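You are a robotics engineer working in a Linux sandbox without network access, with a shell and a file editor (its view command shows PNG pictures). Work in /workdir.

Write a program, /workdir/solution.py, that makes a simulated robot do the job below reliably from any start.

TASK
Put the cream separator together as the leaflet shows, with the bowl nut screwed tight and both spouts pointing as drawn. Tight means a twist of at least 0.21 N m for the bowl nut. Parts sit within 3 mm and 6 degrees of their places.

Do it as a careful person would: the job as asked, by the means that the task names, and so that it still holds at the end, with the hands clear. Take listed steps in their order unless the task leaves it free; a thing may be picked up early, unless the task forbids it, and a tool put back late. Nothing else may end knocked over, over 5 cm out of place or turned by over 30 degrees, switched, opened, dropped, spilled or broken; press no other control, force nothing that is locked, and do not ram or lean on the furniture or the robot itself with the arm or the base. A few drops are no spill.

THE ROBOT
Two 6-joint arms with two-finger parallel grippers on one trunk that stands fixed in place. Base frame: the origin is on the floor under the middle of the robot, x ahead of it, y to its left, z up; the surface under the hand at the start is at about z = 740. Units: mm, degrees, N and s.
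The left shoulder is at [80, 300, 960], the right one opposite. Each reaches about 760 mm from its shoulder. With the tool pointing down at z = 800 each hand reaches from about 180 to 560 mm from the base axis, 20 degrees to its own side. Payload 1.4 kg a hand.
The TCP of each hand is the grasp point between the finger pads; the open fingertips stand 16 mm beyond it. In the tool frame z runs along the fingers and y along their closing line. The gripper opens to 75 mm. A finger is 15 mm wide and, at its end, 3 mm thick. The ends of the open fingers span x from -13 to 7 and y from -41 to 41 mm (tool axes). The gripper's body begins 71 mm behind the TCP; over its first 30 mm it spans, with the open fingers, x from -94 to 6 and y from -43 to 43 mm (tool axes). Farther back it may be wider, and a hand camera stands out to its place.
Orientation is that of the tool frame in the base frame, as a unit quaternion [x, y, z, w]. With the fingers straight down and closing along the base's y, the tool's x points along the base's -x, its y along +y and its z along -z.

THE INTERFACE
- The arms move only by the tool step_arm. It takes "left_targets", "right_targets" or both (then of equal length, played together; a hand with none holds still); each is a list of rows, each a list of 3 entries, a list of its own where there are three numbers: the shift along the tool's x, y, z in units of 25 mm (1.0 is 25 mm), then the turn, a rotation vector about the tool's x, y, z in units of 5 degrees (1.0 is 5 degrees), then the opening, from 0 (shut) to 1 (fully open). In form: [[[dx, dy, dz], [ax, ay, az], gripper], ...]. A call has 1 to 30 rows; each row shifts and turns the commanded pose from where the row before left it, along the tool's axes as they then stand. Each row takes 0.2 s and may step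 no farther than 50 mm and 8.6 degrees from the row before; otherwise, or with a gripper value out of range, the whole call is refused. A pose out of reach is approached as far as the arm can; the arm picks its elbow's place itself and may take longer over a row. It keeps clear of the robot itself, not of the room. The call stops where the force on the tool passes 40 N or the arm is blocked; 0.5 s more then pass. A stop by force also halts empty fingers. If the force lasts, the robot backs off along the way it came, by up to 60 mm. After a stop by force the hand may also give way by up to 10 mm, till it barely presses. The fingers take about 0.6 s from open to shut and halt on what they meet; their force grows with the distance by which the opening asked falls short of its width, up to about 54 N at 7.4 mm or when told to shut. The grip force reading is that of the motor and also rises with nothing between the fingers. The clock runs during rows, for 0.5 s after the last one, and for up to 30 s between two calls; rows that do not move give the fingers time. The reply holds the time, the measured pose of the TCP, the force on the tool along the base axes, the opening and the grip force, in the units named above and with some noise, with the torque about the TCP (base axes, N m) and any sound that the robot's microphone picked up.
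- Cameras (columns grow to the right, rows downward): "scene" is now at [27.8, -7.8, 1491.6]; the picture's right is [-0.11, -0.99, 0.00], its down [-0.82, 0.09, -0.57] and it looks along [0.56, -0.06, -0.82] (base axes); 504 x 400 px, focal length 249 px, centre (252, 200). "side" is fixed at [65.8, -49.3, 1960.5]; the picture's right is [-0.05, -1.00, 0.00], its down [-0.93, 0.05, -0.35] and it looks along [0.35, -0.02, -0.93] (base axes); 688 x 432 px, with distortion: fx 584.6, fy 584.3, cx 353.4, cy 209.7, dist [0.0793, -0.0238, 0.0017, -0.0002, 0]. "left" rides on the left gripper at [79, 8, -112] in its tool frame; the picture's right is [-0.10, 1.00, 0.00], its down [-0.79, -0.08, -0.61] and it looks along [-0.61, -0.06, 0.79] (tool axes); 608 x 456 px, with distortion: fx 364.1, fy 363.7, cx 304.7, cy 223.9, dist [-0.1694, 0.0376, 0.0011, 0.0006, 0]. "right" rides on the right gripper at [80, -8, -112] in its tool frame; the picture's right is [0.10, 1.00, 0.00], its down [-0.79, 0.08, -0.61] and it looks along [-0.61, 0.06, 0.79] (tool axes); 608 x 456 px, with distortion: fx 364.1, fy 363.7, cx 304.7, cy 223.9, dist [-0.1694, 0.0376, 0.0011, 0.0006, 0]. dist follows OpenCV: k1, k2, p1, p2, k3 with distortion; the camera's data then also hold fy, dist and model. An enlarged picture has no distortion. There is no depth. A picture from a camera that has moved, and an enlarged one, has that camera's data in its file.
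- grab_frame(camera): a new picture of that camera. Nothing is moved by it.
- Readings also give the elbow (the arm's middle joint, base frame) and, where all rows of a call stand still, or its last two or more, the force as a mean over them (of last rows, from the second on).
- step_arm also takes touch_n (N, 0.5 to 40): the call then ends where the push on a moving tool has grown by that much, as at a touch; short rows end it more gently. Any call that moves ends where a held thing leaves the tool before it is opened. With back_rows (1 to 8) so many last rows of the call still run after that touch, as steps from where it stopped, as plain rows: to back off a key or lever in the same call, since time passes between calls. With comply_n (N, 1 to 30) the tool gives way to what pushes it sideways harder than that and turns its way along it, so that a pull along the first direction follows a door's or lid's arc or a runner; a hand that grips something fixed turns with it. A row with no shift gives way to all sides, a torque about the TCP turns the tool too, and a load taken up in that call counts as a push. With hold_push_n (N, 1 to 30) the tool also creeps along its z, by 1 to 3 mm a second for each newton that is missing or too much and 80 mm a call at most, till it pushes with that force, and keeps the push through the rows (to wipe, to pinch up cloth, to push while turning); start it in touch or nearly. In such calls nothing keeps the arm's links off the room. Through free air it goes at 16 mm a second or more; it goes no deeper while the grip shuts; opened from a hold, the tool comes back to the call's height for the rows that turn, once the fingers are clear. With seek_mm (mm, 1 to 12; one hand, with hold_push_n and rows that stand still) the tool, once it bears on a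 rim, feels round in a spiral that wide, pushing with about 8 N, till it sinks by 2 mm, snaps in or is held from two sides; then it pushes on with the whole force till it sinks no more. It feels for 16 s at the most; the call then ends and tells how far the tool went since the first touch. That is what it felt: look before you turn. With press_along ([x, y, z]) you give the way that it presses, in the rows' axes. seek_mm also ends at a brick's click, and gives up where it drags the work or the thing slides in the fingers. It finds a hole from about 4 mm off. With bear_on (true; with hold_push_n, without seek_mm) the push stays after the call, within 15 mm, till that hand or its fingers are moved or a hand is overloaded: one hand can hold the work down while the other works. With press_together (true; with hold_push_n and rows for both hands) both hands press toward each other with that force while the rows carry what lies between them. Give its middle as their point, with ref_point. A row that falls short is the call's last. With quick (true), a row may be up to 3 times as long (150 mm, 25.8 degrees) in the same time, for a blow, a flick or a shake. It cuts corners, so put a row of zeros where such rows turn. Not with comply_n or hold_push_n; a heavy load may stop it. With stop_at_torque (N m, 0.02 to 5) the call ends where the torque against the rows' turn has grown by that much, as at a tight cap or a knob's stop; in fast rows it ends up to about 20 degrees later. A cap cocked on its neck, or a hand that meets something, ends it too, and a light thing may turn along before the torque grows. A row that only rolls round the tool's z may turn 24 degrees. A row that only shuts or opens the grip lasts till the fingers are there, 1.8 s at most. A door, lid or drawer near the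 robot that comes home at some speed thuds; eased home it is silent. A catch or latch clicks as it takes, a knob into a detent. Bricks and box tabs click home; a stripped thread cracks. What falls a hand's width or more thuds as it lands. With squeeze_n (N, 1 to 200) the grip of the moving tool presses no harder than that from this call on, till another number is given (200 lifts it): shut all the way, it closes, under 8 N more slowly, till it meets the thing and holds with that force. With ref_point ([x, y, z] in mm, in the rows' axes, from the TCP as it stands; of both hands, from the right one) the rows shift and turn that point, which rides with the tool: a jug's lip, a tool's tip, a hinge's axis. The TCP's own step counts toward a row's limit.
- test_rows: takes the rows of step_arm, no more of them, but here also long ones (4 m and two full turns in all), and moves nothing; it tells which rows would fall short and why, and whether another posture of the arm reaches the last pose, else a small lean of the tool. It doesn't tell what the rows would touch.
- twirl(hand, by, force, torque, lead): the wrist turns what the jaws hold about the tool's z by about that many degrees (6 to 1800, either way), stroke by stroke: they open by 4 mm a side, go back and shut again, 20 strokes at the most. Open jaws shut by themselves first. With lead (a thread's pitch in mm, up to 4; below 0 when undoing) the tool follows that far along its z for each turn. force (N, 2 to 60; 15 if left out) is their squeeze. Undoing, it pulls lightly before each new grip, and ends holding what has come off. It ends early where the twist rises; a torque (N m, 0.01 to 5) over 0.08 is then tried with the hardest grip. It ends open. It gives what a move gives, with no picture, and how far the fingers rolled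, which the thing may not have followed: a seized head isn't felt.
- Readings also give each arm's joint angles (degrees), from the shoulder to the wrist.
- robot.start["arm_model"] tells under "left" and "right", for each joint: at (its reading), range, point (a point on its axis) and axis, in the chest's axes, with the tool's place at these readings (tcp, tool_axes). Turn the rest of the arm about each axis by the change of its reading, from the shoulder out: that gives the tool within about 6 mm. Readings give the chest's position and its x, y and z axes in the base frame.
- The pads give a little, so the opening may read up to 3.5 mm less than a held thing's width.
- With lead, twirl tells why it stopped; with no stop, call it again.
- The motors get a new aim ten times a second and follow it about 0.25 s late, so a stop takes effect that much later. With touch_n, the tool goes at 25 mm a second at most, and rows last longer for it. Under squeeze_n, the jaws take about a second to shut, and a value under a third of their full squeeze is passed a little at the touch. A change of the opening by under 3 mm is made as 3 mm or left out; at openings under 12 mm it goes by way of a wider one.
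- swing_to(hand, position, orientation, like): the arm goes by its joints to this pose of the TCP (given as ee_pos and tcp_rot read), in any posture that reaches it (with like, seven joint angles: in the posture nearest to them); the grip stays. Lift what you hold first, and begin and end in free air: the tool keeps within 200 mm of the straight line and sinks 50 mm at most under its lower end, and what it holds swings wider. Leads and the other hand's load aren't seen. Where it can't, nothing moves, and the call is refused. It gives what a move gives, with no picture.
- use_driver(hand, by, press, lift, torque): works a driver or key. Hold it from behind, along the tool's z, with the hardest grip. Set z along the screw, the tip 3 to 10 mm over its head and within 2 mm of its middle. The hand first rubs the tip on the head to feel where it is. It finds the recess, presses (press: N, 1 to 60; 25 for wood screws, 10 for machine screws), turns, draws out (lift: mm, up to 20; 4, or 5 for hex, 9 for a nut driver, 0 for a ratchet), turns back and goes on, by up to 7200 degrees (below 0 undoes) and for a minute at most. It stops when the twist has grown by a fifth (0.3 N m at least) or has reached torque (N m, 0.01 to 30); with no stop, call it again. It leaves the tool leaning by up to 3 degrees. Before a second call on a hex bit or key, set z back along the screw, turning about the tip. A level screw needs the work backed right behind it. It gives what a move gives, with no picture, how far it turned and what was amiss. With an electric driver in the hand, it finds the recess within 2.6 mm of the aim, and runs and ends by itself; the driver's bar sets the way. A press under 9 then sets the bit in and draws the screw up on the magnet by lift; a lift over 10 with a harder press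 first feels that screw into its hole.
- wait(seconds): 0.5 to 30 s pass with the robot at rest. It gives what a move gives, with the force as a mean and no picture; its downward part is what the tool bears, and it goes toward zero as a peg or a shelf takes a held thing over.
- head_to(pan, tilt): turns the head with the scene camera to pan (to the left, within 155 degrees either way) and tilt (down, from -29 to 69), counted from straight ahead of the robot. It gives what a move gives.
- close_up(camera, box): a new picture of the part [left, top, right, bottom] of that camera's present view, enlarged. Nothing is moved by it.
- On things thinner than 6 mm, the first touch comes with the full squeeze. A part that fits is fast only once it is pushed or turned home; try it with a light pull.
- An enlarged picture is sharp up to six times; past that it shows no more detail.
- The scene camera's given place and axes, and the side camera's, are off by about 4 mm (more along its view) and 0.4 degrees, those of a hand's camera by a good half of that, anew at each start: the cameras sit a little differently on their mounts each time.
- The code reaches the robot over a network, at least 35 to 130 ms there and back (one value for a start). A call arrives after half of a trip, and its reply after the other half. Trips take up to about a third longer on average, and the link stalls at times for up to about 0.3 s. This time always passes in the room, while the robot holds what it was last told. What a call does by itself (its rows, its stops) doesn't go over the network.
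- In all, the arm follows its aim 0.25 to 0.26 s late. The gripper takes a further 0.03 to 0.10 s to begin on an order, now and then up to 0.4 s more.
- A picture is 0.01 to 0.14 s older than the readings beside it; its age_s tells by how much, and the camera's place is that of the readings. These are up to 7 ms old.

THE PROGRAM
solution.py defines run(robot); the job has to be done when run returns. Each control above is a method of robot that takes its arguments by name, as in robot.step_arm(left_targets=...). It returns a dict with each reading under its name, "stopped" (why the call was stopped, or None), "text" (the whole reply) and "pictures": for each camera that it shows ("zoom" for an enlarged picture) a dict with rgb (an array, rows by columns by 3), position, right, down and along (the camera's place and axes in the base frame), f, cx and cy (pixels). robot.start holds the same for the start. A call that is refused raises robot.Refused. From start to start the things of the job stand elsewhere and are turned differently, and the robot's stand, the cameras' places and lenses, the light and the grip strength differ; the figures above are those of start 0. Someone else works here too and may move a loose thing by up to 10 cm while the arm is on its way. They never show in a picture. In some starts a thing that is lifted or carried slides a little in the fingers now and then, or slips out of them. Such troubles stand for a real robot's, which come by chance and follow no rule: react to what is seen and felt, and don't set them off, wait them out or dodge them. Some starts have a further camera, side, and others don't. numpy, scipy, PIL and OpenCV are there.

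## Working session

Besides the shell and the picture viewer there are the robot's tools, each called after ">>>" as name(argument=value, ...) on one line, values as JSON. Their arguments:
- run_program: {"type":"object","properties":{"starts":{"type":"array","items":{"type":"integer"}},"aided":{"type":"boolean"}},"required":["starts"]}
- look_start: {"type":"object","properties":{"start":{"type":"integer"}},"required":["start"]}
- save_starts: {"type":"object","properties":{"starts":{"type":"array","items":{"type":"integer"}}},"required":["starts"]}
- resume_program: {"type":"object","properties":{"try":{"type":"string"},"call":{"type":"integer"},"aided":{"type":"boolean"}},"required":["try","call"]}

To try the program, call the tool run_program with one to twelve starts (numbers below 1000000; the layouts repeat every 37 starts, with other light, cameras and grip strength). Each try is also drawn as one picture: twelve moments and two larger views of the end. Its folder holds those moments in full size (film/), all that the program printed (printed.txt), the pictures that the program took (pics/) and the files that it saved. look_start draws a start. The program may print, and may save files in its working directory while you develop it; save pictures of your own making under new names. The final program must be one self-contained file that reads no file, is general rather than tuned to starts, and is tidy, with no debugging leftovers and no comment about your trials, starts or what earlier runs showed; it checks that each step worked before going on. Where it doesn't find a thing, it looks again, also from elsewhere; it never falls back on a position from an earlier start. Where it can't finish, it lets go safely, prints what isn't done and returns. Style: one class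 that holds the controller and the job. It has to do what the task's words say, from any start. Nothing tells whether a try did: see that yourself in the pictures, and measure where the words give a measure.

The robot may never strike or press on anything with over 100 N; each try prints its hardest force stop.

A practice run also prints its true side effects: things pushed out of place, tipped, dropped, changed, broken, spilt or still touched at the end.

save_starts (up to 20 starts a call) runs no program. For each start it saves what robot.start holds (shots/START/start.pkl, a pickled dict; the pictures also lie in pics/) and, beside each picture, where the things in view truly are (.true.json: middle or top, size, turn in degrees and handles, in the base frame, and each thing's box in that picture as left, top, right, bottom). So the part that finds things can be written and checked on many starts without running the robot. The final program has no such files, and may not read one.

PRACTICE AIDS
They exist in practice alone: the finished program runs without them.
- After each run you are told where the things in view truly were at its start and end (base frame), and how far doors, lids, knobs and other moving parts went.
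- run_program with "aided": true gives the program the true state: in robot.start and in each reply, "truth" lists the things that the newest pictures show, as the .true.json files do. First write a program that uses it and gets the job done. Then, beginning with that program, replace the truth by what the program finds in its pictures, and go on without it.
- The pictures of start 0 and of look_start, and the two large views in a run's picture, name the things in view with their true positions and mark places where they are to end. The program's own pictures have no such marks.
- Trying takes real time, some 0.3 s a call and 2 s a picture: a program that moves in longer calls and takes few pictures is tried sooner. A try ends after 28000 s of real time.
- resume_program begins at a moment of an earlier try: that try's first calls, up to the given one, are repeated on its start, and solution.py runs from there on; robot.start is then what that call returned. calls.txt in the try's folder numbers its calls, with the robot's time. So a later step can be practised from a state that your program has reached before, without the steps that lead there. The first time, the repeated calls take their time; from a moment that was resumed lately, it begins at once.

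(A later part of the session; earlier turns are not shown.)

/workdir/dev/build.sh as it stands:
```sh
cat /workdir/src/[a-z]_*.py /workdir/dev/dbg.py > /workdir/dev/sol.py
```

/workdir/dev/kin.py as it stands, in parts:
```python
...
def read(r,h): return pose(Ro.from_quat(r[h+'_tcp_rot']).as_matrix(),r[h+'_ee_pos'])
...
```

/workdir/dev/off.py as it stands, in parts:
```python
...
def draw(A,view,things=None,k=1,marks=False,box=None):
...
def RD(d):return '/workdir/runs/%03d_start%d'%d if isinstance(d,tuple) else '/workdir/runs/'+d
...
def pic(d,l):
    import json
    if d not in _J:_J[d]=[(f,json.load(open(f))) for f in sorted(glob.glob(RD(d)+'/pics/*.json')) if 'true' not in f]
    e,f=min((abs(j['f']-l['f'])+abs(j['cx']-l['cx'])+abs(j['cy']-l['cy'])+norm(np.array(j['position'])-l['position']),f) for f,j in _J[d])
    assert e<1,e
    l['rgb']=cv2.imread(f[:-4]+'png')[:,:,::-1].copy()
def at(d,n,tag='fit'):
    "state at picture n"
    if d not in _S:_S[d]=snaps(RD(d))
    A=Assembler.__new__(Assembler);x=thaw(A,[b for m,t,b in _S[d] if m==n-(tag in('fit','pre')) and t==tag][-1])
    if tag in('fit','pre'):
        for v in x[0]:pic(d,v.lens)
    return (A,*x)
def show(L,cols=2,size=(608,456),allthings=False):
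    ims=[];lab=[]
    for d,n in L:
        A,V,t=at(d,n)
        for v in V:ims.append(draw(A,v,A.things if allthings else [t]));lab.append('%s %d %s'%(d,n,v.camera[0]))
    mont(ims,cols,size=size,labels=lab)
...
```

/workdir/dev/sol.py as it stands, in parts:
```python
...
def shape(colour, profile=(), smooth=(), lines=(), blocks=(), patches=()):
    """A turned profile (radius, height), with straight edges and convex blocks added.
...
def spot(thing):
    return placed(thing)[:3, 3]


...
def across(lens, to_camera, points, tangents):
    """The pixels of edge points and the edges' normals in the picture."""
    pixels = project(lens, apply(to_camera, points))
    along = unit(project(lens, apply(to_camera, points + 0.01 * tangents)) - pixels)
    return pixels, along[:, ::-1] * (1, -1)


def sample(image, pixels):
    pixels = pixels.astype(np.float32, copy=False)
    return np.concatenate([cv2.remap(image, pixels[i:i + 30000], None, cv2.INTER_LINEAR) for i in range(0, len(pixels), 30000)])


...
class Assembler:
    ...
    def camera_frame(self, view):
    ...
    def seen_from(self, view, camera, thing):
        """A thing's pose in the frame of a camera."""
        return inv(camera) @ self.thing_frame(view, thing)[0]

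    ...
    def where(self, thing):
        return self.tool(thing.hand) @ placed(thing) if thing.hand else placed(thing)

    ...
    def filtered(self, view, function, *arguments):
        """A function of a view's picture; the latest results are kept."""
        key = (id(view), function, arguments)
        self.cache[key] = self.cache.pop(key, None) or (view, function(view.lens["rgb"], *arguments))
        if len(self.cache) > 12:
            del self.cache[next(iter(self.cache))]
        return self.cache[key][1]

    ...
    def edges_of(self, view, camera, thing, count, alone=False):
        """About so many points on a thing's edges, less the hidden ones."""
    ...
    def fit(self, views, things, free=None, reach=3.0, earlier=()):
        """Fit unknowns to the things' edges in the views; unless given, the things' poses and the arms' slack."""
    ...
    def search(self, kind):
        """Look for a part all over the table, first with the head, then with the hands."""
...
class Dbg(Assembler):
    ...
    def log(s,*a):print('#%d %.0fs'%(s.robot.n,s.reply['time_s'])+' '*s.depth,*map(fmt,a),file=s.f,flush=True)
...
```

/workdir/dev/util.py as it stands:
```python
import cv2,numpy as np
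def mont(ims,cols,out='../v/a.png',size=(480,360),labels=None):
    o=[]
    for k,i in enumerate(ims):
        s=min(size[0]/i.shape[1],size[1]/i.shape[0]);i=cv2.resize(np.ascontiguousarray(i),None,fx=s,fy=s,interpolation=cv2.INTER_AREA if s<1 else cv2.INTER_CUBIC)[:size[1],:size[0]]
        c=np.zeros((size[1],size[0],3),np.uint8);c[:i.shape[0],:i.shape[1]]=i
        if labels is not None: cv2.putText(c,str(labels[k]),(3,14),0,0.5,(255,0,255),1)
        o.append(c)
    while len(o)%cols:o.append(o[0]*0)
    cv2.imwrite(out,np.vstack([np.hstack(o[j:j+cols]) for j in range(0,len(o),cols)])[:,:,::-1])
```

```bash
cd /workdir; sed -n 75,111p runs/024_start3/log.txt | cut -c1-150; echo; sed -n 50,80p runs/024_start22/log.txt | cut -c1-150; echo; sed -n 95,135p runs/024_start23/log.txt | cut -c1-150;  cd /workdir/dev; cat > t.py <<'E'
from off import *
show([((24,3),205),((24,3),220),((24,23),197)],2,(608,456))
E
python t.py
```

```text
#149 268s      at [  0.7  -0.2 127.4] lean [-0.3  0. ] F[ 1.2  1.  -0.3] T[0.03, 0.08, -0.04] o6.7
#150 268s      at [  0.6  -0.  127.1] lean [-0.2 -0.1] F[-0.2  0.5  0.9] T[-0.04, -0.01, 0.0] o6.7
#151 270s      at [  0.9   0.2 127.5] lean [-0.4 -0.1] F[0.9 1.  0.3] T[-0.05, 0.05, 0.01] o6.7
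#152 272s      at [  0.9   1.3 127.6] lean [-0.6 -0.2] F[-2.7 -2.5 -0.2] T[-0.01, -0.01, 0.01] o6.7
#153 274s      at [  2.7  -0.1 127.4] lean [-0.5 -0.3] F[-0.5 -0.4  0.8] T[-0.01, 0.02, -0.02] o6.7
#154 275s   lower -> False
#154 275s   align ring r t20 s1 h30 y60 c7.1 130
#156 275s      stack [ 0.  0. -0.] [ 3.4 -2.2  1.8]
#156 275s      see ring pic157 0.30 0.60 [  6.6  -2.4 130. ] lean [-1.4 -0.2] d [ 0.  -0.1 -0.3] 0
#160 280s      settle 3 [ 0.4 -0.5  0.4] [ 0.2 -0.2 -0.1]
#160 280s   lower ring [ 502.1 -117.   859.5]
#161 281s      at [  0.7   1.3 128.9] lean [-0.1 -0.1] F[ 1.3  0.6 -0.9] T[0.04, 0.02, -0.02] o6.7
#162 282s      at [ -1.8  -0.4 123.7] lean [0.3 0.1] F[ 0.3 -0.4 -1.2] T[-0.02, 0.03, -0.04] o6.7
#163 283s      at [ -2.2   0.1 122.3] lean [ 0.3 -0.1] F[0.5 0.7 0.2] T[0.03, 0.08, -0.02] o6.7
#164 284s   lower -> True
#164 284s   let_go ring
#165 285s    work_fingers right 15 -> 14.60
#169 288s     stack [-0.   0.  -0.2] [0.7 0.4 0.7]
#169 288s     see ring pic170 0.40 0.81 [ -1.4   0.1 112.9] lean [-0.8  0.6]
#169 288s  accept ring -> False
#169 288s  plan ring -> r t20 s-1 h20 y44 c6.7 cr
#169 288s  grip ring r t20 s-1 h20 y44 c6.7 cr
#172 297s     stack [ 0. -0.  0.] [ 0.6 -0.8 -0.1]
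#172 297s     see ring pic173 0.66 0.84 [ -0.3   0.6 110.4] lean [ 0.2 -0.5]
#174 300s     settle 1 [-0.3 -0.9  0. ] [-0.   0.4  0.2]
#178 304s     settle 3 [-0.5 -0.1 -5.3] [-0.4  0.1 -0.1]
#180 306s   work_fingers right 0 10 -> 6.20
#182 308s     see ring pic183 0.73 [ -0.6  -0.6 114.4] lean [ 3.4 -0.4] d [-0.2  1.2 -0.6] 2
#182 308s  put_on ring r t20 s-1 h20 y44 c6.7 cr
#182 308s   align ring r t20 s-1 h20 y44 c6.7 cr 130
#185 310s      stack [ 0.  -0.   0.1] [-3.2 -4.  -3.4]
#185 310s      see ring pic186 0.32 0.52 [ -4.8  -4.6 120. ] lean [ 3.9 -0.3] d [0.7 0.5 1.3] 2
#192 318s      settle 6 [ 0.2 -0.9 -1.3] [-0.3  0.2 -0.1]
#192 318s   lower ring [ 502.1 -117.   859.5]
#193 319s      at [  1.4   1.3 131.2] lean [-0.5 -0.3] F[ 0.1 -0.1 -0.5] T[-0.06, 0.05, 0.01] o6.2
#194 320s      at [  1.1   1.3 128.6] lean [-0.5 -0.4] F[ 0.5 -0.1 -1.5] T[-0.05, 0.01, -0.01] o6.2
#195 321s      at [ -0.4   0.5 124.3] lean [ 0.1 -0.1] F[-1.5  0.6 -1.9] T[0.01, 0.02, -0.02] o6.2

#117 230s   let_go ring
#118 231s    work_fingers right 15 -> 14.90
#122 234s     stack [ 0.1  0.1 -0. ] [-0.1  0.4  0.1]
#122 234s     see ring pic123 0.64 0.73 [ -1.    0.  110.5] lean [ 0.2 -1. ]
#122 234s  accept ring -> True
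#122 234s install cone
#122 234s  plan cone -> r t25 s0 h-10 y40 c0.3
#122 234s  grip cone r t25 s0 h-10 y40 c0.3
#124 241s     see cone pic125 0.61 [  50.3 -352.1   -0. ] lean [ 0. -0.] d [ 0.3 -0.5 -0. ] 0
#127 244s     settle 2 [-0.8  0.1  1. ] [ 0.2  0.3 -0.1]
#130 248s     settle 2 [ 0.4 -0.6  0.3] [-0.  -0.1  0.3]
#131 250s    !! work_fingers RuntimeError('stopped in row 1 (right hand): the held thing left the tool; the commanded pose is now the measured one')
#131 250s   work_fingers right 0 25 -> EXC
#131 250s  recover cone
#132 250s   work_fingers right 45 -> 44.90
#133 252s  plan cone -> r t25 s0 h-40 y70 c0.5
#133 252s  grip cone r t25 s0 h-40 y70 c0.5
#135 256s     see cone pic136 0.59 [  50.9 -352.2   -0. ] lean [ 0. -0.] d [ 0.6 -0.1 -0. ] 0
#137 259s     settle 1 [-0.9  0.3  0.2] [ 0.2  0.  -0. ]
#139 261s     settle 1 [-0.2  0.6 -0.6] [0.  0.1 0. ]
#141 264s   work_fingers right 0 25 -> 19.90
#143 266s     see cone pic144 0.58 [  49.4 -352.2   24. ] lean [ 0.7 -0.3] d [-0.  -0.2 -0.1] 0
#143 266s  put_on cone r t25 s0 h-40 y70 c0.5
#144 272s   align cone r t25 s0 h-40 y70 c0.5 188
#146 272s      stack [ 0.2  0.2 -0.1] [0.8 1.1 0.8]
#146 272s      see cone pic147 0.52 0.48 [  0.6  -0.4 199.5] lean [-0.3  0.9] d [ 0.6  0.7 -1.1] 1
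#148 275s      settle 1 [ 0.1 -0.6  0. ] [ 0.1 -0.1 -0.2]
#148 275s   lower cone [439.3 -68.4 862.8]
#149 276s      at [  0.    0.7 184.7] lean [0.1 0.1] F[1.3 1.6 0.3] T[0.0, -0.01, 0.0] o19.9
#150 277s      at [  0.5   0.3 182.2] lean [-0.3 -0.2] F[2.9 2.6 0.6] T[-0.03, 0.01, -0.04] o19.9
#151 278s      at [  0.2   0.2 180.7] lean [-0.2 -0.2] F[-1.7 -0.8  0.5] T[-0.01, 0.0, 0.0] o19.9

#183 306s     settle 6 [-0.4  0.1 -0.5] [-0.2  0.  -0.5]
#185 312s   work_fingers left 0 10 -> 6.90
#187 314s     see ring pic188 0.35 [ -2.6   1.9 142.1] lean [3.6 4.5] d [-0.5 -1.4 -1.1] 5
#187 314s  put_on ring l t45 s1 h-90 y30 c11.1
#187 314s   align ring l t45 s1 h-90 y30 c11.1 130
#189 314s      stack [ 0.1  1.7 -1.9] [ 0. -0.  0.]
#189 314s      see ring pic190 0.36 0.22 [ -3.    2.6 140.2] lean [4.5 3.9] d [-0.6 -1.  -0. ] 1
#194 322s      settle 4 [ 0.2 -0.7 -0.9] [-0.   0.1  0.1]
#196 322s      stack [-0.5 -0.5  0.6] [ 0. -0. -0.]
#196 322s      see ring pic197 0.15 0.05 [ -3.6   3.  128.9] lean [ 17.8 -11.3] d [-3.   2.7 -2.6] 22
#196 322s    !! align RuntimeError('it is not where it was expected')
#196 322s  recover ring
#197 324s   work_fingers left 15 -> 15.00
#198 325s  search ring
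#210 331s     stack [ 0.9  1.3 -0.7] [ 0.1 -0.1 -0.1]
#210 331s     see ring pic211 0.29 0.21 [  4.3  -0.1 112.8] lean [ 1.5 -0.2]
#212 331s     stack [0. 0. 0.] [ 0. -0.  0.]
#212 331s     see ring pic213 0.29 0.21 [  4.2  -0.  112.9] lean [ 1.3 -0.2]
#212 331s  accept ring -> False
#212 331s  plan ring -> r t45 s-1 h15 y45 c7.6 cr
#212 331s  grip ring r t45 s-1 h15 y45 c7.6 cr
#215 344s     stack [0. 0. 0.] [-0.9  1.6 -0.1]
#215 344s     see ring pic216 0.29 0.22 [  3.4   2.3 114.5] lean [-0.1 -0.1]
#217 347s     settle 1 [-1.2 -0.1  0.6] [-0.2 -0.   0. ]
#221 351s     settle 3 [-2.3 -1.5 -4.7] [-0.5  1.1  0.2]
#223 353s   work_fingers right 0 10 -> 2.70
#225 354s     see ring pic226 0.38 [ -7.6  -1.4 118.9] lean [0.4 2.4] d [-7.7 -2.  -2.2] 2
#225 354s  put_on ring r t45 s-1 h15 y45 c7.6 cr
#225 354s   align ring r t45 s-1 h15 y45 c7.6 cr 130
#228 356s      stack [0.2 0.2 0.1] [ 0.5 -2.1 -1.1]
#228 356s      see ring pic229 0.30 0.31 [ -4.   -2.3 117.9] lean [-0.7  2.1] d [ 4.4  1.8 -2.7] 2
#229 358s    !! align RuntimeError('stopped in row 3 (right hand): the held thing left the tool; the commanded pose is now the measured one')
#229 358s  recover ring
#230 359s   work_fingers right 15 -> 15.00
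#231 360s  search ring
#243 365s     stack [-0.2 -0.2 -0.1] [-0.5  0.7  0.3]
#243 365s     see ring pic244 0.60 0.44 [ -0.3   0.8 112.1] lean [-0.2 -1. ]
#245 365s     stack [-0.  0. -0.] [ 0. -0.  0.]
#245 365s     see ring pic246 0.60 0.44 [ -0.3   0.8 112.1] lean [-0.2 -1. ]
#245 365s  accept ring -> True
#245 365s install cone
```

View /workdir/v/a.png

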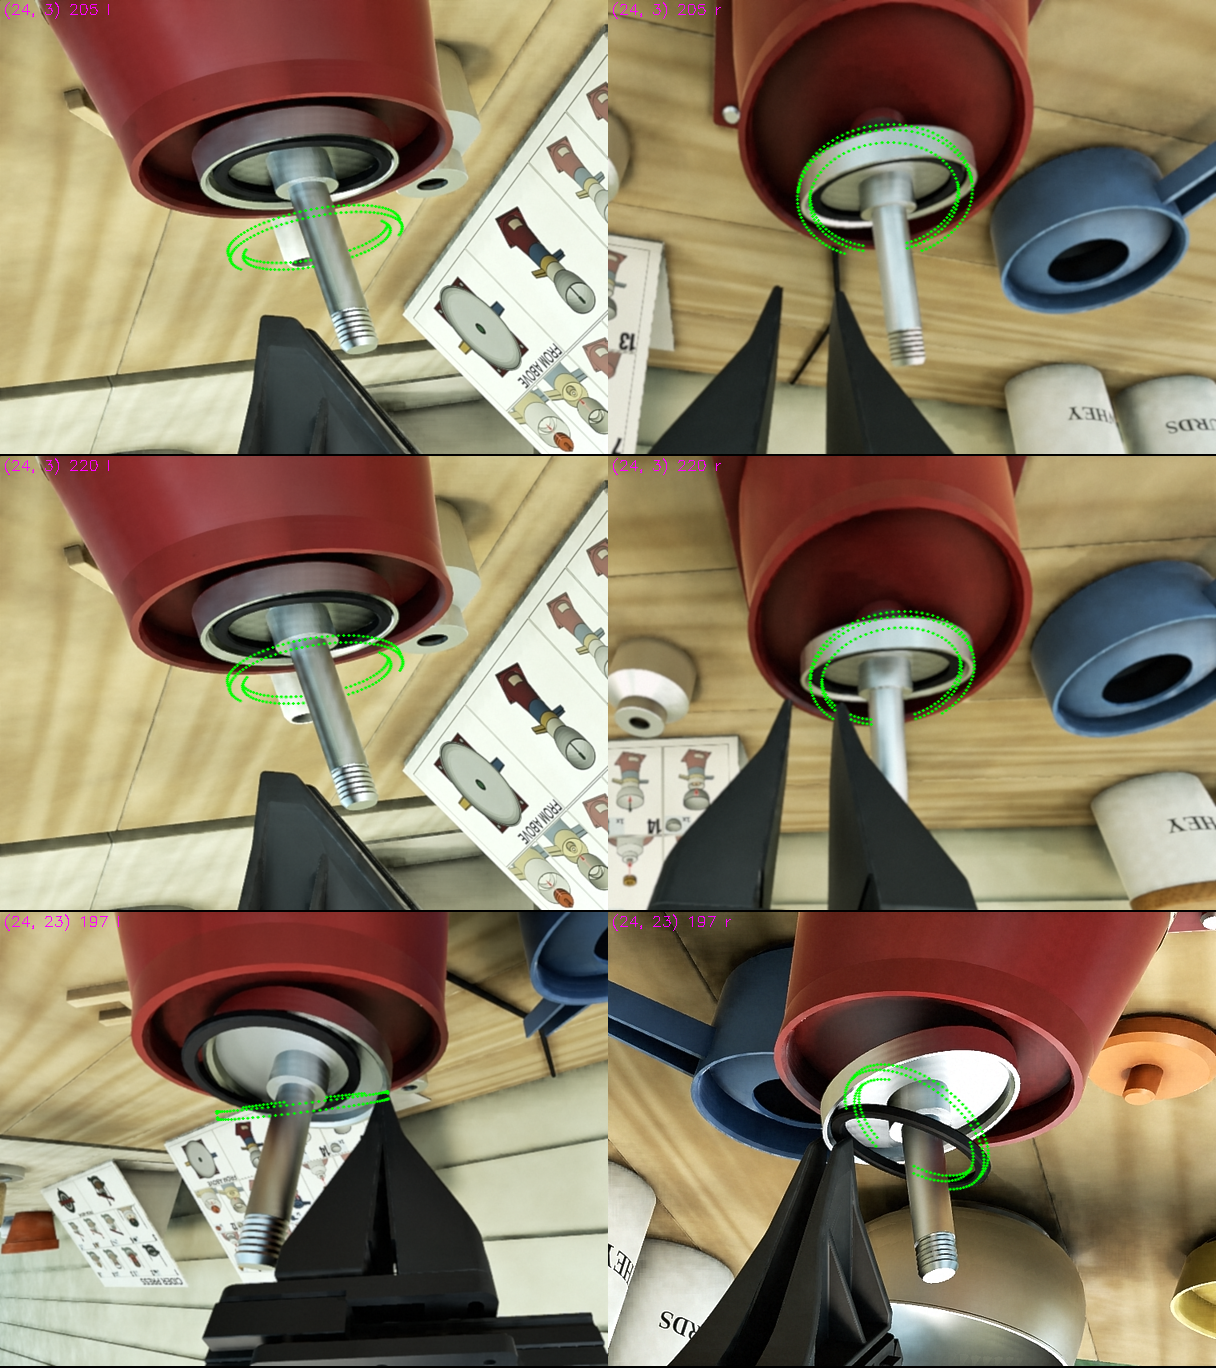

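```bash
cd /workdir; for s in 3 23; do awk '/install ring/{f=1} f&&n<42{print;n++}' runs/024_start$s/log.txt | cut -c1-150 | tail -n +9; echo; done; for s in 7 20 21 22 26; do  awk '/install ring/{f=1} /install cone/{f=0} f' runs/024_start$s/log.txt | grep -B1 -A5 'lower ->' | grep -v 'stack\|let_go\|lower' | cut -c1-110; done
```

```text
#100 213s  put_on ring r t25 s-1 h-50 y60 c7.9
#101 218s   align ring r t25 s-1 h-50 y60 c7.9 192
#103 218s      stack [-0.1  0.1 -0.3] [ 0.  -0.1  0. ]
#103 218s      see ring pic104 0.58 0.77 [  1.9  -3.  205. ] lean [1.4 1.1] d [0.8 0.6 0. ] 2
#105 221s      settle 1 [ 0.4 -0.4  0.8] [0.  0.2 0. ]
#105 221s   align ring r t25 s-1 h-50 y60 c7.9 130
#108 224s      stack [ 0.  -0.1 -0.1] [-0.1 -0.5  0.3]
#108 224s      see ring pic109 0.67 0.58 [  0.1   0.9 134.2] lean [-0.7 -0.1] d [-0.1 -0.   0.3] 0
#109 226s      settle 1 [ 0.1 -0.5 -0.6] [ 0.   0.4 -0.1]
#109 226s   lower ring [ 502.1 -117.   859.5]
#110 227s      at [ -0.    0.3 127.8] lean [-0.3  0. ] F[-0.2  1.7  0.4] T[0.01, 0.04, -0.03] o4.6
#111 228s      at [ -0.2   0.3 124.2] lean [0.  0.1] F[ 0.  -0.8  0.7] T[-0.01, -0.05, -0.01] o4.6
#112 229s      at [  0.6   0.5 122.7] lean [-0.   0.1] F[-0.7 -0.4  0.6] T[-0.02, 0.0, 0.01] o4.6
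#113 230s      at [  0.9   1.2 120. ] lean [-0.2 -0.1] F[-1.6  0.3  0.4] T[0.0, 0.03, -0.04] o4.6
#114 230s   lower -> True
#114 230s   let_go ring
#116 232s    work_fingers right 15 -> 13.20
#120 236s     stack [ 0.2  0.1 -0. ] [ 0.6 -0.2  0.3]
#120 236s     see ring pic121 0.43 0.67 [ -3.1  -0.2 116.1] lean [-0. -0.]
#120 236s  accept ring -> False
#120 236s  plan ring -> r t20 s1 h30 y60 c7.1
#120 236s  grip ring r t20 s1 h30 y60 c7.1
#123 242s     stack [-0.  0.  0.] [ 0.5 -0.1  0.3]
#123 242s     see ring pic124 0.44 0.69 [ -2.8   0.3 116.4] lean [-0.6  0.2]
#126 246s     settle 2 [-0.9 -0.1  0. ] [ 0.   0.2 -0.1]
#130 251s     settle 3 [-0.7 -0.3 -0.7] [-0.1  0.2  0.3]
#132 253s   work_fingers right 0 10 -> 6.70
#134 255s     see ring pic135 0.68 [ -8.3  -1.5 131.5] lean [-2.1 -1.1] d [-0.3  0.9 -0.7] 4
#134 255s  put_on ring r t20 s1 h30 y60 c7.1
#134 255s   align ring r t20 s1 h30 y60 c7.1 130
#136 255s      stack [-0.1 -0.2  0.2] [-2.9  0.3 -1.9]
#136 255s      see ring pic137 0.31 0.59 [-10.4  -0.8 129.5] lean [-0.6 -1.6] d [ 0.6  0.4 -0.1] 1
#142 262s      settle 5 [ 0.2 -0.1  0.6] [ 0.1 -0.   0.2]
#144 262s      stack [-0. -0. -0.] [-5.6  0.5 -3.5]

#116 220s  put_on ring r t25 s1 h60 y-10 c8.3
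#117 224s   align ring r t25 s1 h60 y-10 c8.3 192
#119 224s      stack [-0.2 -0.1 -0.3] [0.4 0.5 0.3]
#119 224s      see ring pic120 0.58 0.61 [ -2.1   1.5 204.6] lean [-0.1 -0.6] d [ 0.6  0.5 -0.8] 0
#120 226s      settle 0 [ 0.2 -0.3  0.6] [-0.1  0.1  0. ]
#120 226s   align ring r t25 s1 h60 y-10 c8.3 130
#123 229s      stack [ 0. -0. -0.] [-0.3  0.5 -0. ]
#123 229s      see ring pic124 0.63 0.48 [  1.1   1.  136.4] lean [-0.4  0. ] d [-0.3 -0.2  0.2] 0
#126 233s      settle 2 [ 0.3 -0.6  0.9] [ 0.  -0.3  0. ]
#126 233s   lower ring [503.3 -19.1 859.5]
#127 234s      at [  0.3   0.8 126.1] lean [ 0.1 -0.1] F[1.5 1.6 0.4] T[-0.01, -0.03, 0.0] o4.8
#128 234s      at [ -0.2  -0.4 123. ] lean [0.1 0.1] F[2.5 1.4 0. ] T[-0.02, 0.0, 0.03] o4.8
#129 235s      at [  0.5   0.3 121. ] lean [-0.1 -0.1] F[2.7 0.8 0.2] T[0.0, 0.05, 0.06] o4.8
#130 236s   lower -> True
#130 236s   let_go ring
#131 237s    work_fingers right 15 -> 14.80
#135 240s     stack [0.2 0.  0.1] [ 0.7 -1.2  0.4]
#135 240s     see ring pic136 0.57 0.62 [  1.4  -1.1 112.4] lean [-2.1  1.4]
#135 240s  accept ring -> False
#135 240s  plan ring -> r t45 s-1 h40 y-30 c7.6 cr
#135 240s  grip ring r t45 s-1 h40 y-30 c7.6 cr
#138 250s     stack [-0. -0. -0.] [ 0.6 -0.8 -0.3]
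#138 250s     see ring pic139 0.57 0.55 [  1.3  -1.6 112. ] lean [-1.2  1.3]
#140 253s     settle 1 [-0.4 -0.2 -1.2] [-0.1  0.2 -0.1]
#144 256s     settle 3 [-3.3 -1.  -2.8] [-0.5  0.8  0.2]
#146 263s   work_fingers right 0 10 -> 6.40
#148 264s     see ring pic149 0.27 [ -7.2  -8.1 128.5] lean [-1.3  2.6] d [-4.5 -3.9  1.7] 2
#148 264s  put_on ring r t45 s-1 h40 y-30 c7.6 cr
#148 264s   align ring r t45 s-1 h40 y-30 c7.6 cr 130
#150 264s      stack [0.1 0.  0.1] [ 0.  -0.5 -0.5]
#150 264s      see ring pic151 0.31 0.24 [ -4.4  -6.1 126.8] lean [-1.7  3.3] d [ 2.8  2.4 -1.2] 1
#157 272s      settle 6 [ 0.4 -0.3  0.9] [-0.1  0.2 -0.1]
#157 272s   lower ring [503.3 -19.1 859.5]
#158 273s      at [ -0.5   0.7 128.8] lean [-0.2 -0.2] F[-0.3  0.  -1.5] T[-0.03, 0.0, 0.03] o6.4

#125 236s      at [  0.2   0.4 120.6] lean [ 0.1 -0. ] F[1.  0.5 1.3] T[-0.01, 0.03, -0.02] o4.7
#127 237s    work_fingers right 15 -> 14.80
#131 240s     see ring pic132 0.62 0.58 [  0.8  -0.1 110.9] lean [-0.4 -1.7]
#131 240s  accept ring -> True
#126 231s      at [ -0.6   0.2 120.2] lean [0.1 0.2] F[-3.5 -1.3  1.8] T[0.04, -0.01, 0.02] o4.8
#128 233s    work_fingers right 15 -> 14.60
#132 236s     see ring pic133 0.49 0.69 [ -1.3   0.2 112.7] lean [-1.1 -0.2]
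#132 236s  accept ring -> True
#117 227s      at [  0.    0.  122.4] lean [0.2 0.2] F[-0.7 -0.7  0.3] T[0.0, 0.04, 0.0] o4.7
#119 229s    work_fingers right 15 -> 14.80
#123 232s     see ring pic124 0.68 0.61 [ -0.   -0.6 110.7] lean [ 0.3 -1.6]
#123 232s  accept ring -> True
#116 229s      at [ -0.2   0.1 121.9] lean [0.1 0. ] F[-0.2 -1.4  1.8] T[0.06, 0.06, 0.01] o4.9
#118 231s    work_fingers right 15 -> 14.90
#122 234s     see ring pic123 0.64 0.73 [ -1.    0.  110.5] lean [ 0.2 -1. ]
#122 234s  accept ring -> True
#151 266s      at [ -0.1  -0.7 122.3] lean [-0.1  0. ] F[-0.7  0.2  0.7] T[0.03, -0.02, 0.03] o4.9
#153 267s    work_fingers left 15 -> 15.20
#157 270s     see ring pic158 0.71 0.55 [  0.6   0.5 110.5] lean [-0.   0.2]
#157 270s  accept ring -> True
```

```bash
cd /workdir; grep -n '"ring": h' src_021/*.py; for d in runs/01[5-9]* runs/02[0-3]*; do [ -f $d/log.txt ] && echo -n "${d:5} " && awk '/install ring/{f=1} /install cone/{f=0} f' $d/log.txt | grep -A8 'let_go' | grep -m1 'see ring' | cut -c1-110 | sed 's/.*pic[0-9]*//' | tr -d '\n' && echo; done | awk 'NF>2'
```

```text
src_021/d_parts.py:18:    "ring": handling(2, (2, 0, 12), 4, 18, 10, 110.5, [192, 128], wall=28.8, drop=10, tilts=(10, 45)),
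022_start14  0.62 0.66 [  0.7   0.  110.9] lean [ 0.1 -2.2]
022_start9  0.64 0.54 [ -1.9   0.9 112. ] lean [ 1.9 -1.2]
```

```bash
cd /workdir; for d in runs/0*; do [ -f $d/log.txt ] && grep -H -B0 'left the tool' $d/log.txt | head -2 | while read l; do n=$(echo "$l" | sed 's/.*txt:#\([0-9]*\) .*/\1/'); k=$(awk -v n=$n '{m=substr($1,2)+0} /install /{if(m<=n)k=$4} END{print k}' $d/log.txt); echo "${d:5} #$n $k $(echo $l | grep -o '!! [a-z_]*') $(echo $l | grep -o 'row [0-9]*')"; done; done; ls runs | wc -l
```

```text
010_start0 #runs/010_start0/log.txt:STOP stopped in row 6 (right hand): the held thing left the tool; the commanded pose is now the measured one   row 6
011_start0 #runs/011_start0/log.txt:STOP stopped in row 4 (right hand): the held thing left the tool; the commanded pose is now the measured one   row 4
019_start0 #609 nut !! sweep row 13
019_start10 #107 ring !! put row 7
019_start12 #629 nut !! sweep row 15
019_start12 #--   
019_start2 #709 nut !! sweep row 21
019_start4 #149 cone !! put row 8
019_start6 #743 nut !! sweep row 17
019_start6 #--   
019_start8 #692 nut !! sweep row 16
019_start8 #--   
020_start0 #74 bottom !! put row 6
021_start17 #466 hood !! grip row 6
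021_start17 #--   
022_start14 #113 ring !! put_on row 9
024_start20 #469 neck !! grip row 3
024_start22 #131 cone !! work_fingers row 1
024_start23 #229 ring !! align row 3
024_start26 #80 bottom !! put_on row 5
024_start3 #565 hood !! put_on row 10
64awk: fatal: cannot open file `in' for reading: No such file or directory
awk: fatal: cannot open file `in' for reading: No such file or directory
```

```bash
cd /workdir; grep -n -i 'ring' runs/021_start17/log.txt | cut -c1-140 | head -14; for d in runs/019* runs/02[01]*; do echo "${d:5} $(awk '/install ring/{f=1} /install cone/{f=0} f' $d/log.txt | grep -c 'grip ring') $(awk '/install ring/{f=1} /install cone/{f=0} f' $d/log.txt | grep 'fit ring\|see ring' | tail -1 | cut -c12-120)"; done
```

```text
34:#112 190s install ring
35:#112 190s  plan ring -> r t25 s1 h-90 turn120 c9.1
36:#112 190s  grip ring r t25 s1 h-90 turn120 c9.1
37:#114 197s     like ring pic115 0.80 agree 0.87 [ 0.  -0.  -0.   0.5 -0.7 -0.2]
41:#131 213s     like ring pic132 0.72 agree 0.85 [ 0.7  0.4 -0.5 -0.2  0.5  0.6]
42:#131 213s  put ring r t25 s1 h-90 turn120 c9.1
43:#132 219s   align ring [446.2 -70.5 932. ]
44:#133 219s      like ring pic134 0.69 agree 0.86 [ 0.8  0.4 -0.5 -0.2  0.5  0.7]
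47:#145 230s   align ring [446.2 -70.5 868. ]
48:#146 230s      like ring pic147 0.58 agree 0.91 [ 2.3  0.3 -1.1  0.4  0.7  1. ]
51:#152 234s   lower ring [446.2 -70.5 860.5]
54:#154 236s  let_go ring
56:#157 240s  accept right ring
58:#159 240s      like ring pic160 0.77 agree 0.85 [-0.1  0.  -0.   0.  -0.8 -2.4]
019_start0 0 
019_start1 0 
019_start10 0 
019_start12 0 
019_start2 0 
019_start4 0 
019_start6 0 
019_start8 0 
020_start0 0 
020_start12 0 
020_start3 0 
021_start11 1 
021_start13 1 
021_start14 1 
021_start15 1 
021_start16 1 
021_start17 1 
021_start18 2 
021_start20 1 
021_start3 1 
021_start5 1 
021_start7 1 
021_start9 5 
```

```bash
cd /workdir/dev; cat > stat.py <<'E'
import re,glob,sys,numpy as np
from collections import defaultdict
np.set_printoptions(precision=2,suppress=True,linewidth=200)
R=defaultdict(list);H=defaultdict(list);G=defaultdict(list)
SE=dict(bottom=105.7,ring=110.5,cone=122.8,disc=123.8,neck=144.8,hood=114.8,nut=185,milk=105,cream=157,chamber=184,float=193.8,tank=220,plug=229)
for f in sorted(glob.glob('/workdir/runs/%s*/log.txt'%sys.argv[1])):
    L=open(f).read().split('\n');nd=0
    for i,l in enumerate(L):
        m=re.search(r'see (\w+) pic\d+ ([-\d. ]+) \[(.*?)\] lean \[(.*?)\]',l)
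        if not m:continue
        k=m[1];sc=np.array(m[2].split(),float);p=np.array(m[3].split(),float);le=np.array(m[4].split(),float)
        if 'accept %s -> True'%k in L[i+1] or (k=='nut' and ' d [' not in l):
            R[k].append([sc.min(),sc.max(),sc.mean(),np.hypot(*p[:2]),p[2]-SE[k]-3*nd*(k=='disc'),np.hypot(*le)]);nd+=k=='disc'
        elif ' d [' in l and '!!' not in L[i+1]:(H if len(sc)>1 else G)[k].append(sc.mean())
for k,v in R.items():
    v=np.array(v);print('%-8s'%k,len(v),'min(min,max,mean)',v[:,:3].min(0),'xy %.1f z %.1f %.1f %.1f lean %.1f'%(v[:,3].max(),v[:,4].min(),np.median(v[:,4]),v[:,4].max(),v[:,5].max()),'| held',np.sort(H[k])[:3],'near',np.sort(G[k])[:3])
E
mv stat.py stats_.py; python stats_.py 024
```

```text
bottom   8 min(min,max,mean) [0.53 0.55 0.54] xy 0.4 z 0.5 0.6 0.7 lean 0.3 | held [0.52 0.52 0.52] near [0.46 0.46 0.48]
ring     7 min(min,max,mean) [0.44 0.6  0.52] xy 1.3 z 0.0 0.2 2.2 lean 1.7 | held [0.28 0.29 0.39] near [0.27 0.35 0.38]
cone     7 min(min,max,mean) [0.49 0.58 0.54] xy 0.7 z -0.2 -0.1 0.2 lean 0.7 | held [0.36 0.42 0.44] near [0.49 0.49 0.54]
disc     49 min(min,max,mean) [0.34 0.54 0.51] xy 1.2 z 0.0 0.3 0.7 lean 0.6 | held [0.2  0.34 0.44] near [0.58 0.61 0.61]
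neck     7 min(min,max,mean) [0.56 0.68 0.62] xy 1.3 z -0.4 -0.3 -0.1 lean 0.8 | held [0.55 0.56 0.56] near [0.71 0.72 0.72]
hood     6 min(min,max,mean) [0.49 0.57 0.55] xy 0.8 z -0.1 0.1 0.4 lean 0.2 | held [0.48 0.49 0.5 ] near [0.52 0.52 0.52]
nut      93 min(min,max,mean) [0.38 0.54 0.47] xy 1.7 z -11.6 -5.7 -0.4 lean 0.6 | held [0.48 0.48 0.52] near [0.54 0.61 0.62]
milk     6 min(min,max,mean) [0.62 0.65 0.65] xy 1.4 z -0.3 -0.2 -0.1 lean 0.3 | held [0.53 0.55 0.55] near [0.61 0.62 0.63]
cream    6 min(min,max,mean) [0.57 0.61 0.6 ] xy 1.3 z -0.3 -0.2 -0.1 lean 0.2 | held [0.5  0.52 0.53] near [0.5  0.58 0.58]
chamber  6 min(min,max,mean) [0.41 0.49 0.45] xy 1.8 z -0.3 -0.1 0.1 lean 0.3 | held [0.35 0.43 0.45] near [0.52 0.53 0.57]
float    6 min(min,max,mean) [0.29 0.6  0.45] xy 2.7 z -0.1 -0.1 0.1 lean 0.4 | held [0.47 0.48 0.48] near [0.45 0.5  0.53]
tank     6 min(min,max,mean) [0.44 0.5  0.47] xy 3.1 z -1.6 -0.9 0.2 lean 0.5 | held [0.39 0.43 0.44] near [0.38 0.38 0.4 ]
plug     6 min(min,max,mean) [0.37 0.57 0.53] xy 4.5 z 0.7 0.8 1.0 lean 0.9 | held [0.5  0.51 0.52] near [0.58 0.59 0.61]
```

```bash
cd /workdir; grep -h -B1 'accept tank' runs/024_start{7,20,21,22,23,26}/log.txt | grep -v '^--' | cut -c1-110 | paste - - ; cat dev/prof.py dev/util.py
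```

```text
#911 1196s     see tank pic912 0.49 0.53 [ -0.    1.1 218.6] lean [ 0.2 -0.1]	#911 1196s  accept tank -> True
#963 1261s     see tank pic964 0.47 0.54 [ -0.6  -2.4 219.8] lean [0.1 0.2]	#963 1261s  accept tank -> False
#995 1295s     see tank pic996 0.44 0.50 [ -2.4  -0.4 220.2] lean [ 0.2 -0.1]	#995 1295s  accept tank -> True
#831 1147s     see tank pic832 0.46 0.62 [ -2.2   1.6 219.9] lean [0.2 0.4]	#831 1147s  accept tank -> False
#865 1185s     see tank pic866 0.52 0.47 [ -1.9  -2.4 220.2] lean [0.2 0. ]	#865 1185s  accept tank -> True
#955 1272s     see tank pic956 0.49 0.57 [ -1.    0.9 218.4] lean [0.4 0.1]	#955 1272s  accept tank -> True
#1117 1394s     see tank pic1118 0.44 0.52 [ -1.5   0.7 219.6] lean [0.2 0.5]	#1117 1394s  accept tank -> True
#983 1281s     see tank pic984 0.47 0.52 [  1.7   1.7 218.7] lean [-0.3  0.1]	#983 1281s  accept tank -> True
PROF={
'base':[(0,0),(76,8),(56,108),(56,120),(52,120),(52,110),(13,110),(13,118),(7,118),(7,125),(3.5,131),(0,131)],
'bottom':[(0,0),(35,0),(35,11),(33,11),(32,4),(10.5,4),(10.5,17),(7.5,17),(7.5,64),(7,78),(5.5,80),(0,80)],
'ring':[(26.5,0),(31,0),(31,4),(26.5,4),(26.5,0.1)],
'cone':[(0,0),(24,0.5),(15,8),(11,8),(11,35),(9,39),(8,39),(8,5)],
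'disc':[(0,0),(25.7,0.5),(16,10),(12,10),(12,8)],
'neck':[(0,0),(25.7,0.5),(16,10),(14.5,10),(14.5,21),(12,21),(12,8)],
'hood':[(0,0),(31.5,0),(31.5,35),(17,48),(17,58),(16,59),(8,59),(8,56)],
'nut':[(0,0),(16,0),(16,12),(15,13),(7,13),(7,0)],
'float':[(0,0),(24,0),(29,3),(29,11),(26,14),(7,14),(7,25),(6,26),(0,26)],
'milk':[(50,0),(51,6),(56,6),(56,59),(53,59),(52,46),(26,55),(26,53)],
'cream':[(50,0),(51,6),(56,6),(56,34),(53,34),(52,18),(22,24),(22,22)],
'chamber':[(0,0),(50,0),(51,6),(56,6),(56,43),(53,43),(52,10),(34,10),(34,16),(31,16),(31,10),(5,10),(5,6)],
'tank':[(0,0),(50,0),(56,7),(72,22),(82,45),(86,75),(84,75),(80,45),(70,24),(50,10),(10,10),(10,25),(7,25),(7,5)],
}
PROF['plug']=[(0,0),(5,0),(6,15),(11,15),(11,17),(5.5,22),(5.5,70),(10,76),(10,95),(8.5,97),(0,97)]
PROF['socket']=[(13,12),(13,37),(7,37)]
PROF['peg']=[(9,12),(9,36),(7.5,38),(0,38)]
PROF['base'][1]=(72,8)
PROF['base']=[(0,0),(72,8),(56,106),(56,117),(52.5,117),(51.5,108),(12,108),(12,115),(6.2,115),(6.2,123),(2.8,129),(0,129)]
PROF['bottom']=[(0,0),(35,0),(35,10),(33.5,10),(32.5,3),(11,3),(11,16),(7,16),(7,64),(7,78),(5.5,80),(0,80)]
PROF['disc']=[(0,0),(26,1),(15.3,10),(11,10),(11,8)]
PROF['neck']=[(0,0),(26,1),(15.3,10),(13.4,10),(13.4,21),(11,21),(11,8)]
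PROF['hood']=[(0,0),(31.3,0),(31.3,35),(17.5,47),(17.5,59),(7.3,59),(7.3,56)]
PROF['nut']=[(0,0),(16,0),(16,11),(15,12),(7,12),(7,0)]
PROF['float']=[(0,0),(27,0),(29,2.5),(29,10),(26,13),(7,13),(7,25),(6,26),(0,26)]
PROF['plug']=[(0,0),(5,0),(6,14),(10,14),(10,16),(4.5,20),(4.5,64),(9,70),(9,90),(8,92),(0,92)]
PROF['socket']=[(12,12),(12,35),(7,35)]
PROF['peg']=[(9.5,12),(9.5,35),(7.5,38),(0,38)]
import cv2,numpy as np
def mont(ims,cols,out='../v/a.png',size=(480,360),labels=None):
    o=[]
    for k,i in enumerate(ims):
        s=min(size[0]/i.shape[1],size[1]/i.shape[0]);i=cv2.resize(np.ascontiguousarray(i),None,fx=s,fy=s,interpolation=cv2.INTER_AREA if s<1 else cv2.INTER_CUBIC)[:size[1],:size[0]]
        c=np.zeros((size[1],size[0],3),np.uint8);c[:i.shape[0],:i.shape[1]]=i
        if labels is not None: cv2.putText(c,str(labels[k]),(3,14),0,0.5,(255,0,255),1)
        o.append(c)
    while len(o)%cols:o.append(o[0]*0)
    cv2.imwrite(out,np.vstack([np.hstack(o[j:j+cols]) for j in range(0,len(o),cols)])[:,:,::-1])
```

```bash
cd /workdir/dev; cat > t.py <<'E'
from off import *
show([((24,7),912),((24,21),832),((24,26),984)],2,(608,456))
E
python t.py
```

```text
(no output)
```

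View /workdir/v/a.png

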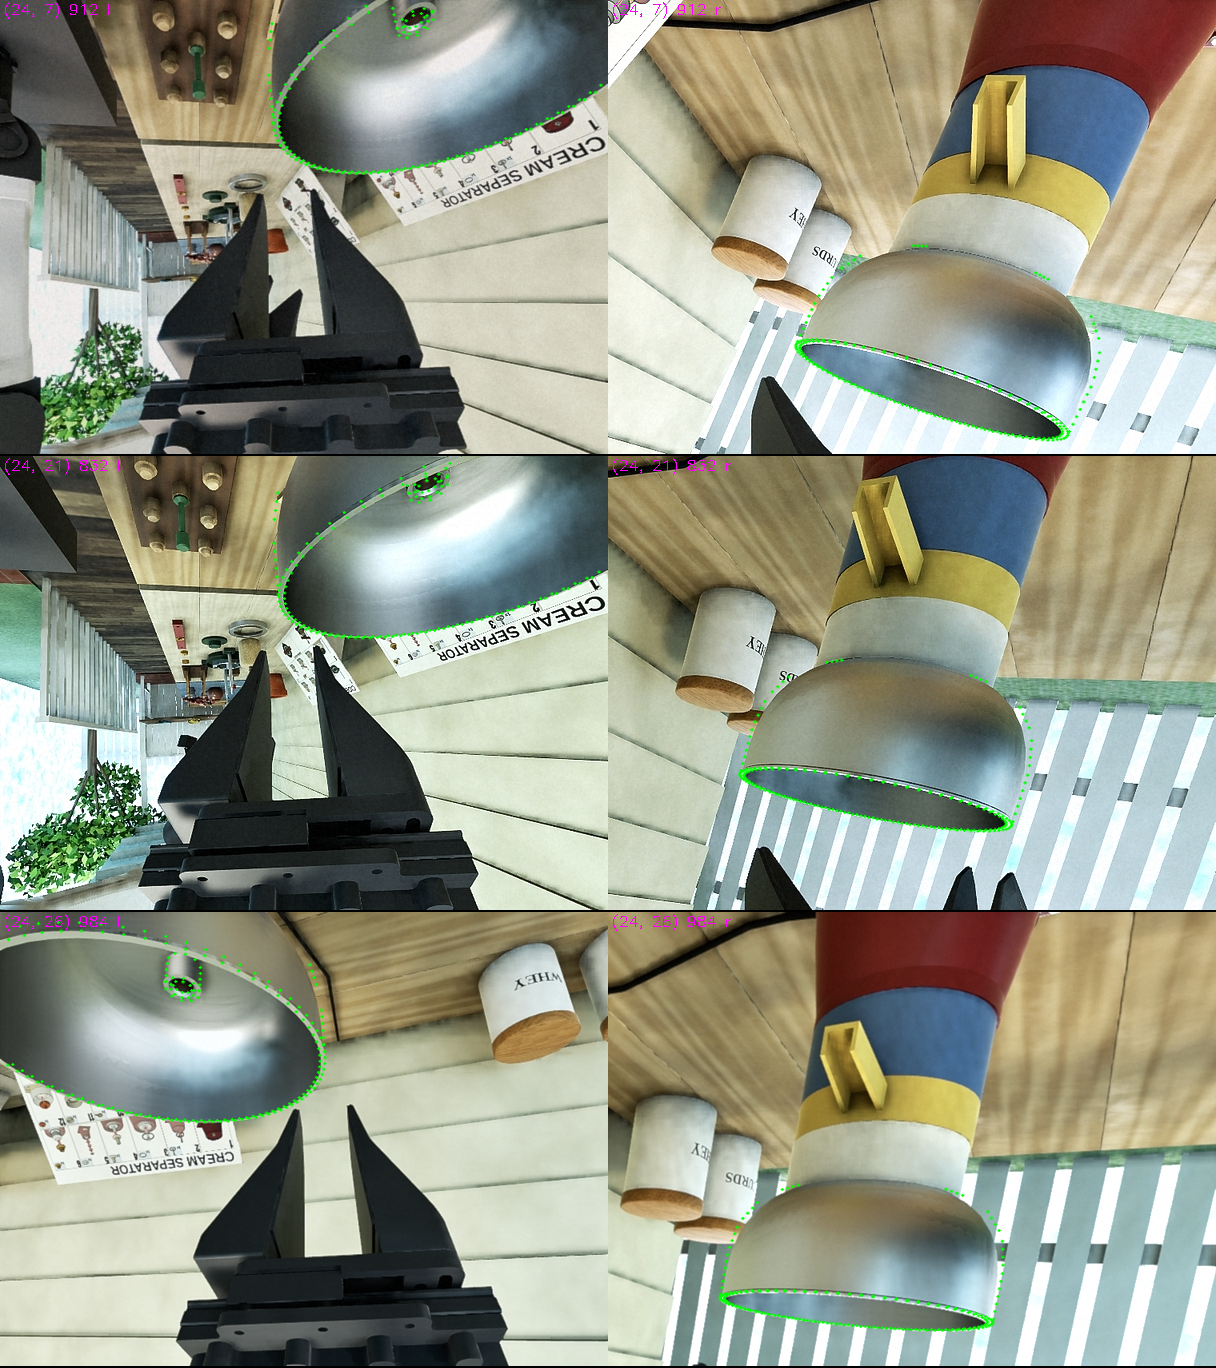

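```bash
cd /workdir/dev; cat > t.py <<'E'
from off import *
import sol,re
from scipy.optimize import minimize
S=[]
for s in (7,20,21,22,23,26):
    for l in open(RD((24,s))+'/log.txt'):
        m=re.search(r'see tank pic(\d+) \S+ [\d.]+ \[',l)
        if m:S.append(((24,s),int(m[1])))
print(len(S))
def prof(p):
    r=p[:8];H,ro,ri=p[8:11];sh,so,si,fl=p[11:]
    zs=(6.5,10,15,22,31,42,55,70)
    o=list(zip(r,zs))
    return [(47.8,0),(49.6,0),(52,3.1),(52,6.5)]+o+[(ro,H),(ri,H)]+[(a-2.6,z+1.5) for a,z in o[:0:-1]]+[(r[0]-1,fl),(so,fl),(so,sh),(si,sh),(5.7,25),(5.7,6),(48,6),(47.8,0)]
def form(p):
    P=prof(p);return shape('steel',P,smooth=(0,*range(4,12),*range(14,22),25,26,27))
p=np.array([54,61,67,73,78.5,82.5,85,87,84.1,88.2,85.3,28,10,7,9.])
D=[at(*x) for x in S[::2]]
for it in range(3):
    for A,V,t in D:
        t.form=form(p);lm=[x for x in A.stack if x.kind not in('ring','disc')];A.fit(V,[t]+lm)
    for i in range(len(p)):
        sc=[]
        ds=np.linspace(-1,1,7)*(3,1.2,.6)[it]*(1 if i<8 else .5)
        for d in ds:
            q=p.copy();q[i]+=d;f=form(q);tot=0
            for A,V,t in D:
                t.form=f
                for v in V:
                    C=A.camera_frame(v)[0];keep=A.things;A.things=[];m=A.edges_of(v,C,t,900);A.things=keep
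                    if m is None:continue
                    k=m.points[:,2]>6.6
                    px,n=across(v.lens,A.seen_from(v,C,t),m.points[k],m.tangents[k]);F=sample(A.filtered(v,edge_field,(3,2,1)[it]),px[None])[0]
                    tot+=(F[:,0]*(n[:,0]**2-n[:,1]**2)+F[:,1]*2*n[:,0]*n[:,1]).mean()
            sc.append(tot/len(D)/2)
        p[i]+=ds[np.argmax(sc)]
    print(p,max(sc))
ims=[]
for A,V,t in D:
    t.form=form(p);lm=[x for x in A.stack if x.kind not in('ring','disc')];A.fit(V,[t]+lm);print(bool(t.hand),A.where(t)[:3,3]-spot(A.base),end=' ')
for A,V,t in D[1:5:2]:ims+=[draw(A,v,[t]) for v in V]
mont(ims,2,size=(608,456))
E
time python t.py
```

```text
27
[54.  64.  66.  76.  80.5 84.5 86.  87.  83.6 86.7 85.8 26.5  9.   8.5  8.5] 0.704763489644019
[53.6 64.  66.8 76.  80.5 84.5 86.8 86.6 83.6 86.1 86.  25.9  8.4  8.7  7.9] 0.6761056630994062
[53.8 64.  67.  76.2 80.5 84.5 87.2 87.  83.6 86.  85.9 26.2  8.3  8.6  8.1] 0.6410217387083103
True [ -0.97   4.01 270.18] False [  0.12   1.22 219.16] True [ -4.32   2.9  234.2 ] False [ -3.68   1.34 220.56] True [ -2.6    0.07 234.72] True [ -7.39   7.84 270.45] False [ -2.1    1.85 220.49] True [ -9.56  -5.18 236.6 ] False [ -1.67  -2.21 220.72] True [ -4.53   3.39 233.72] True [ -0.24   3.48 273.53] False [ -1.13   1.11 220.06] True [ -1.7    0.05 260.8 ] False [  1.78   1.42 219.14] 
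real	0m58.770s
user	0m58.346s
sys	0m0.331s
```

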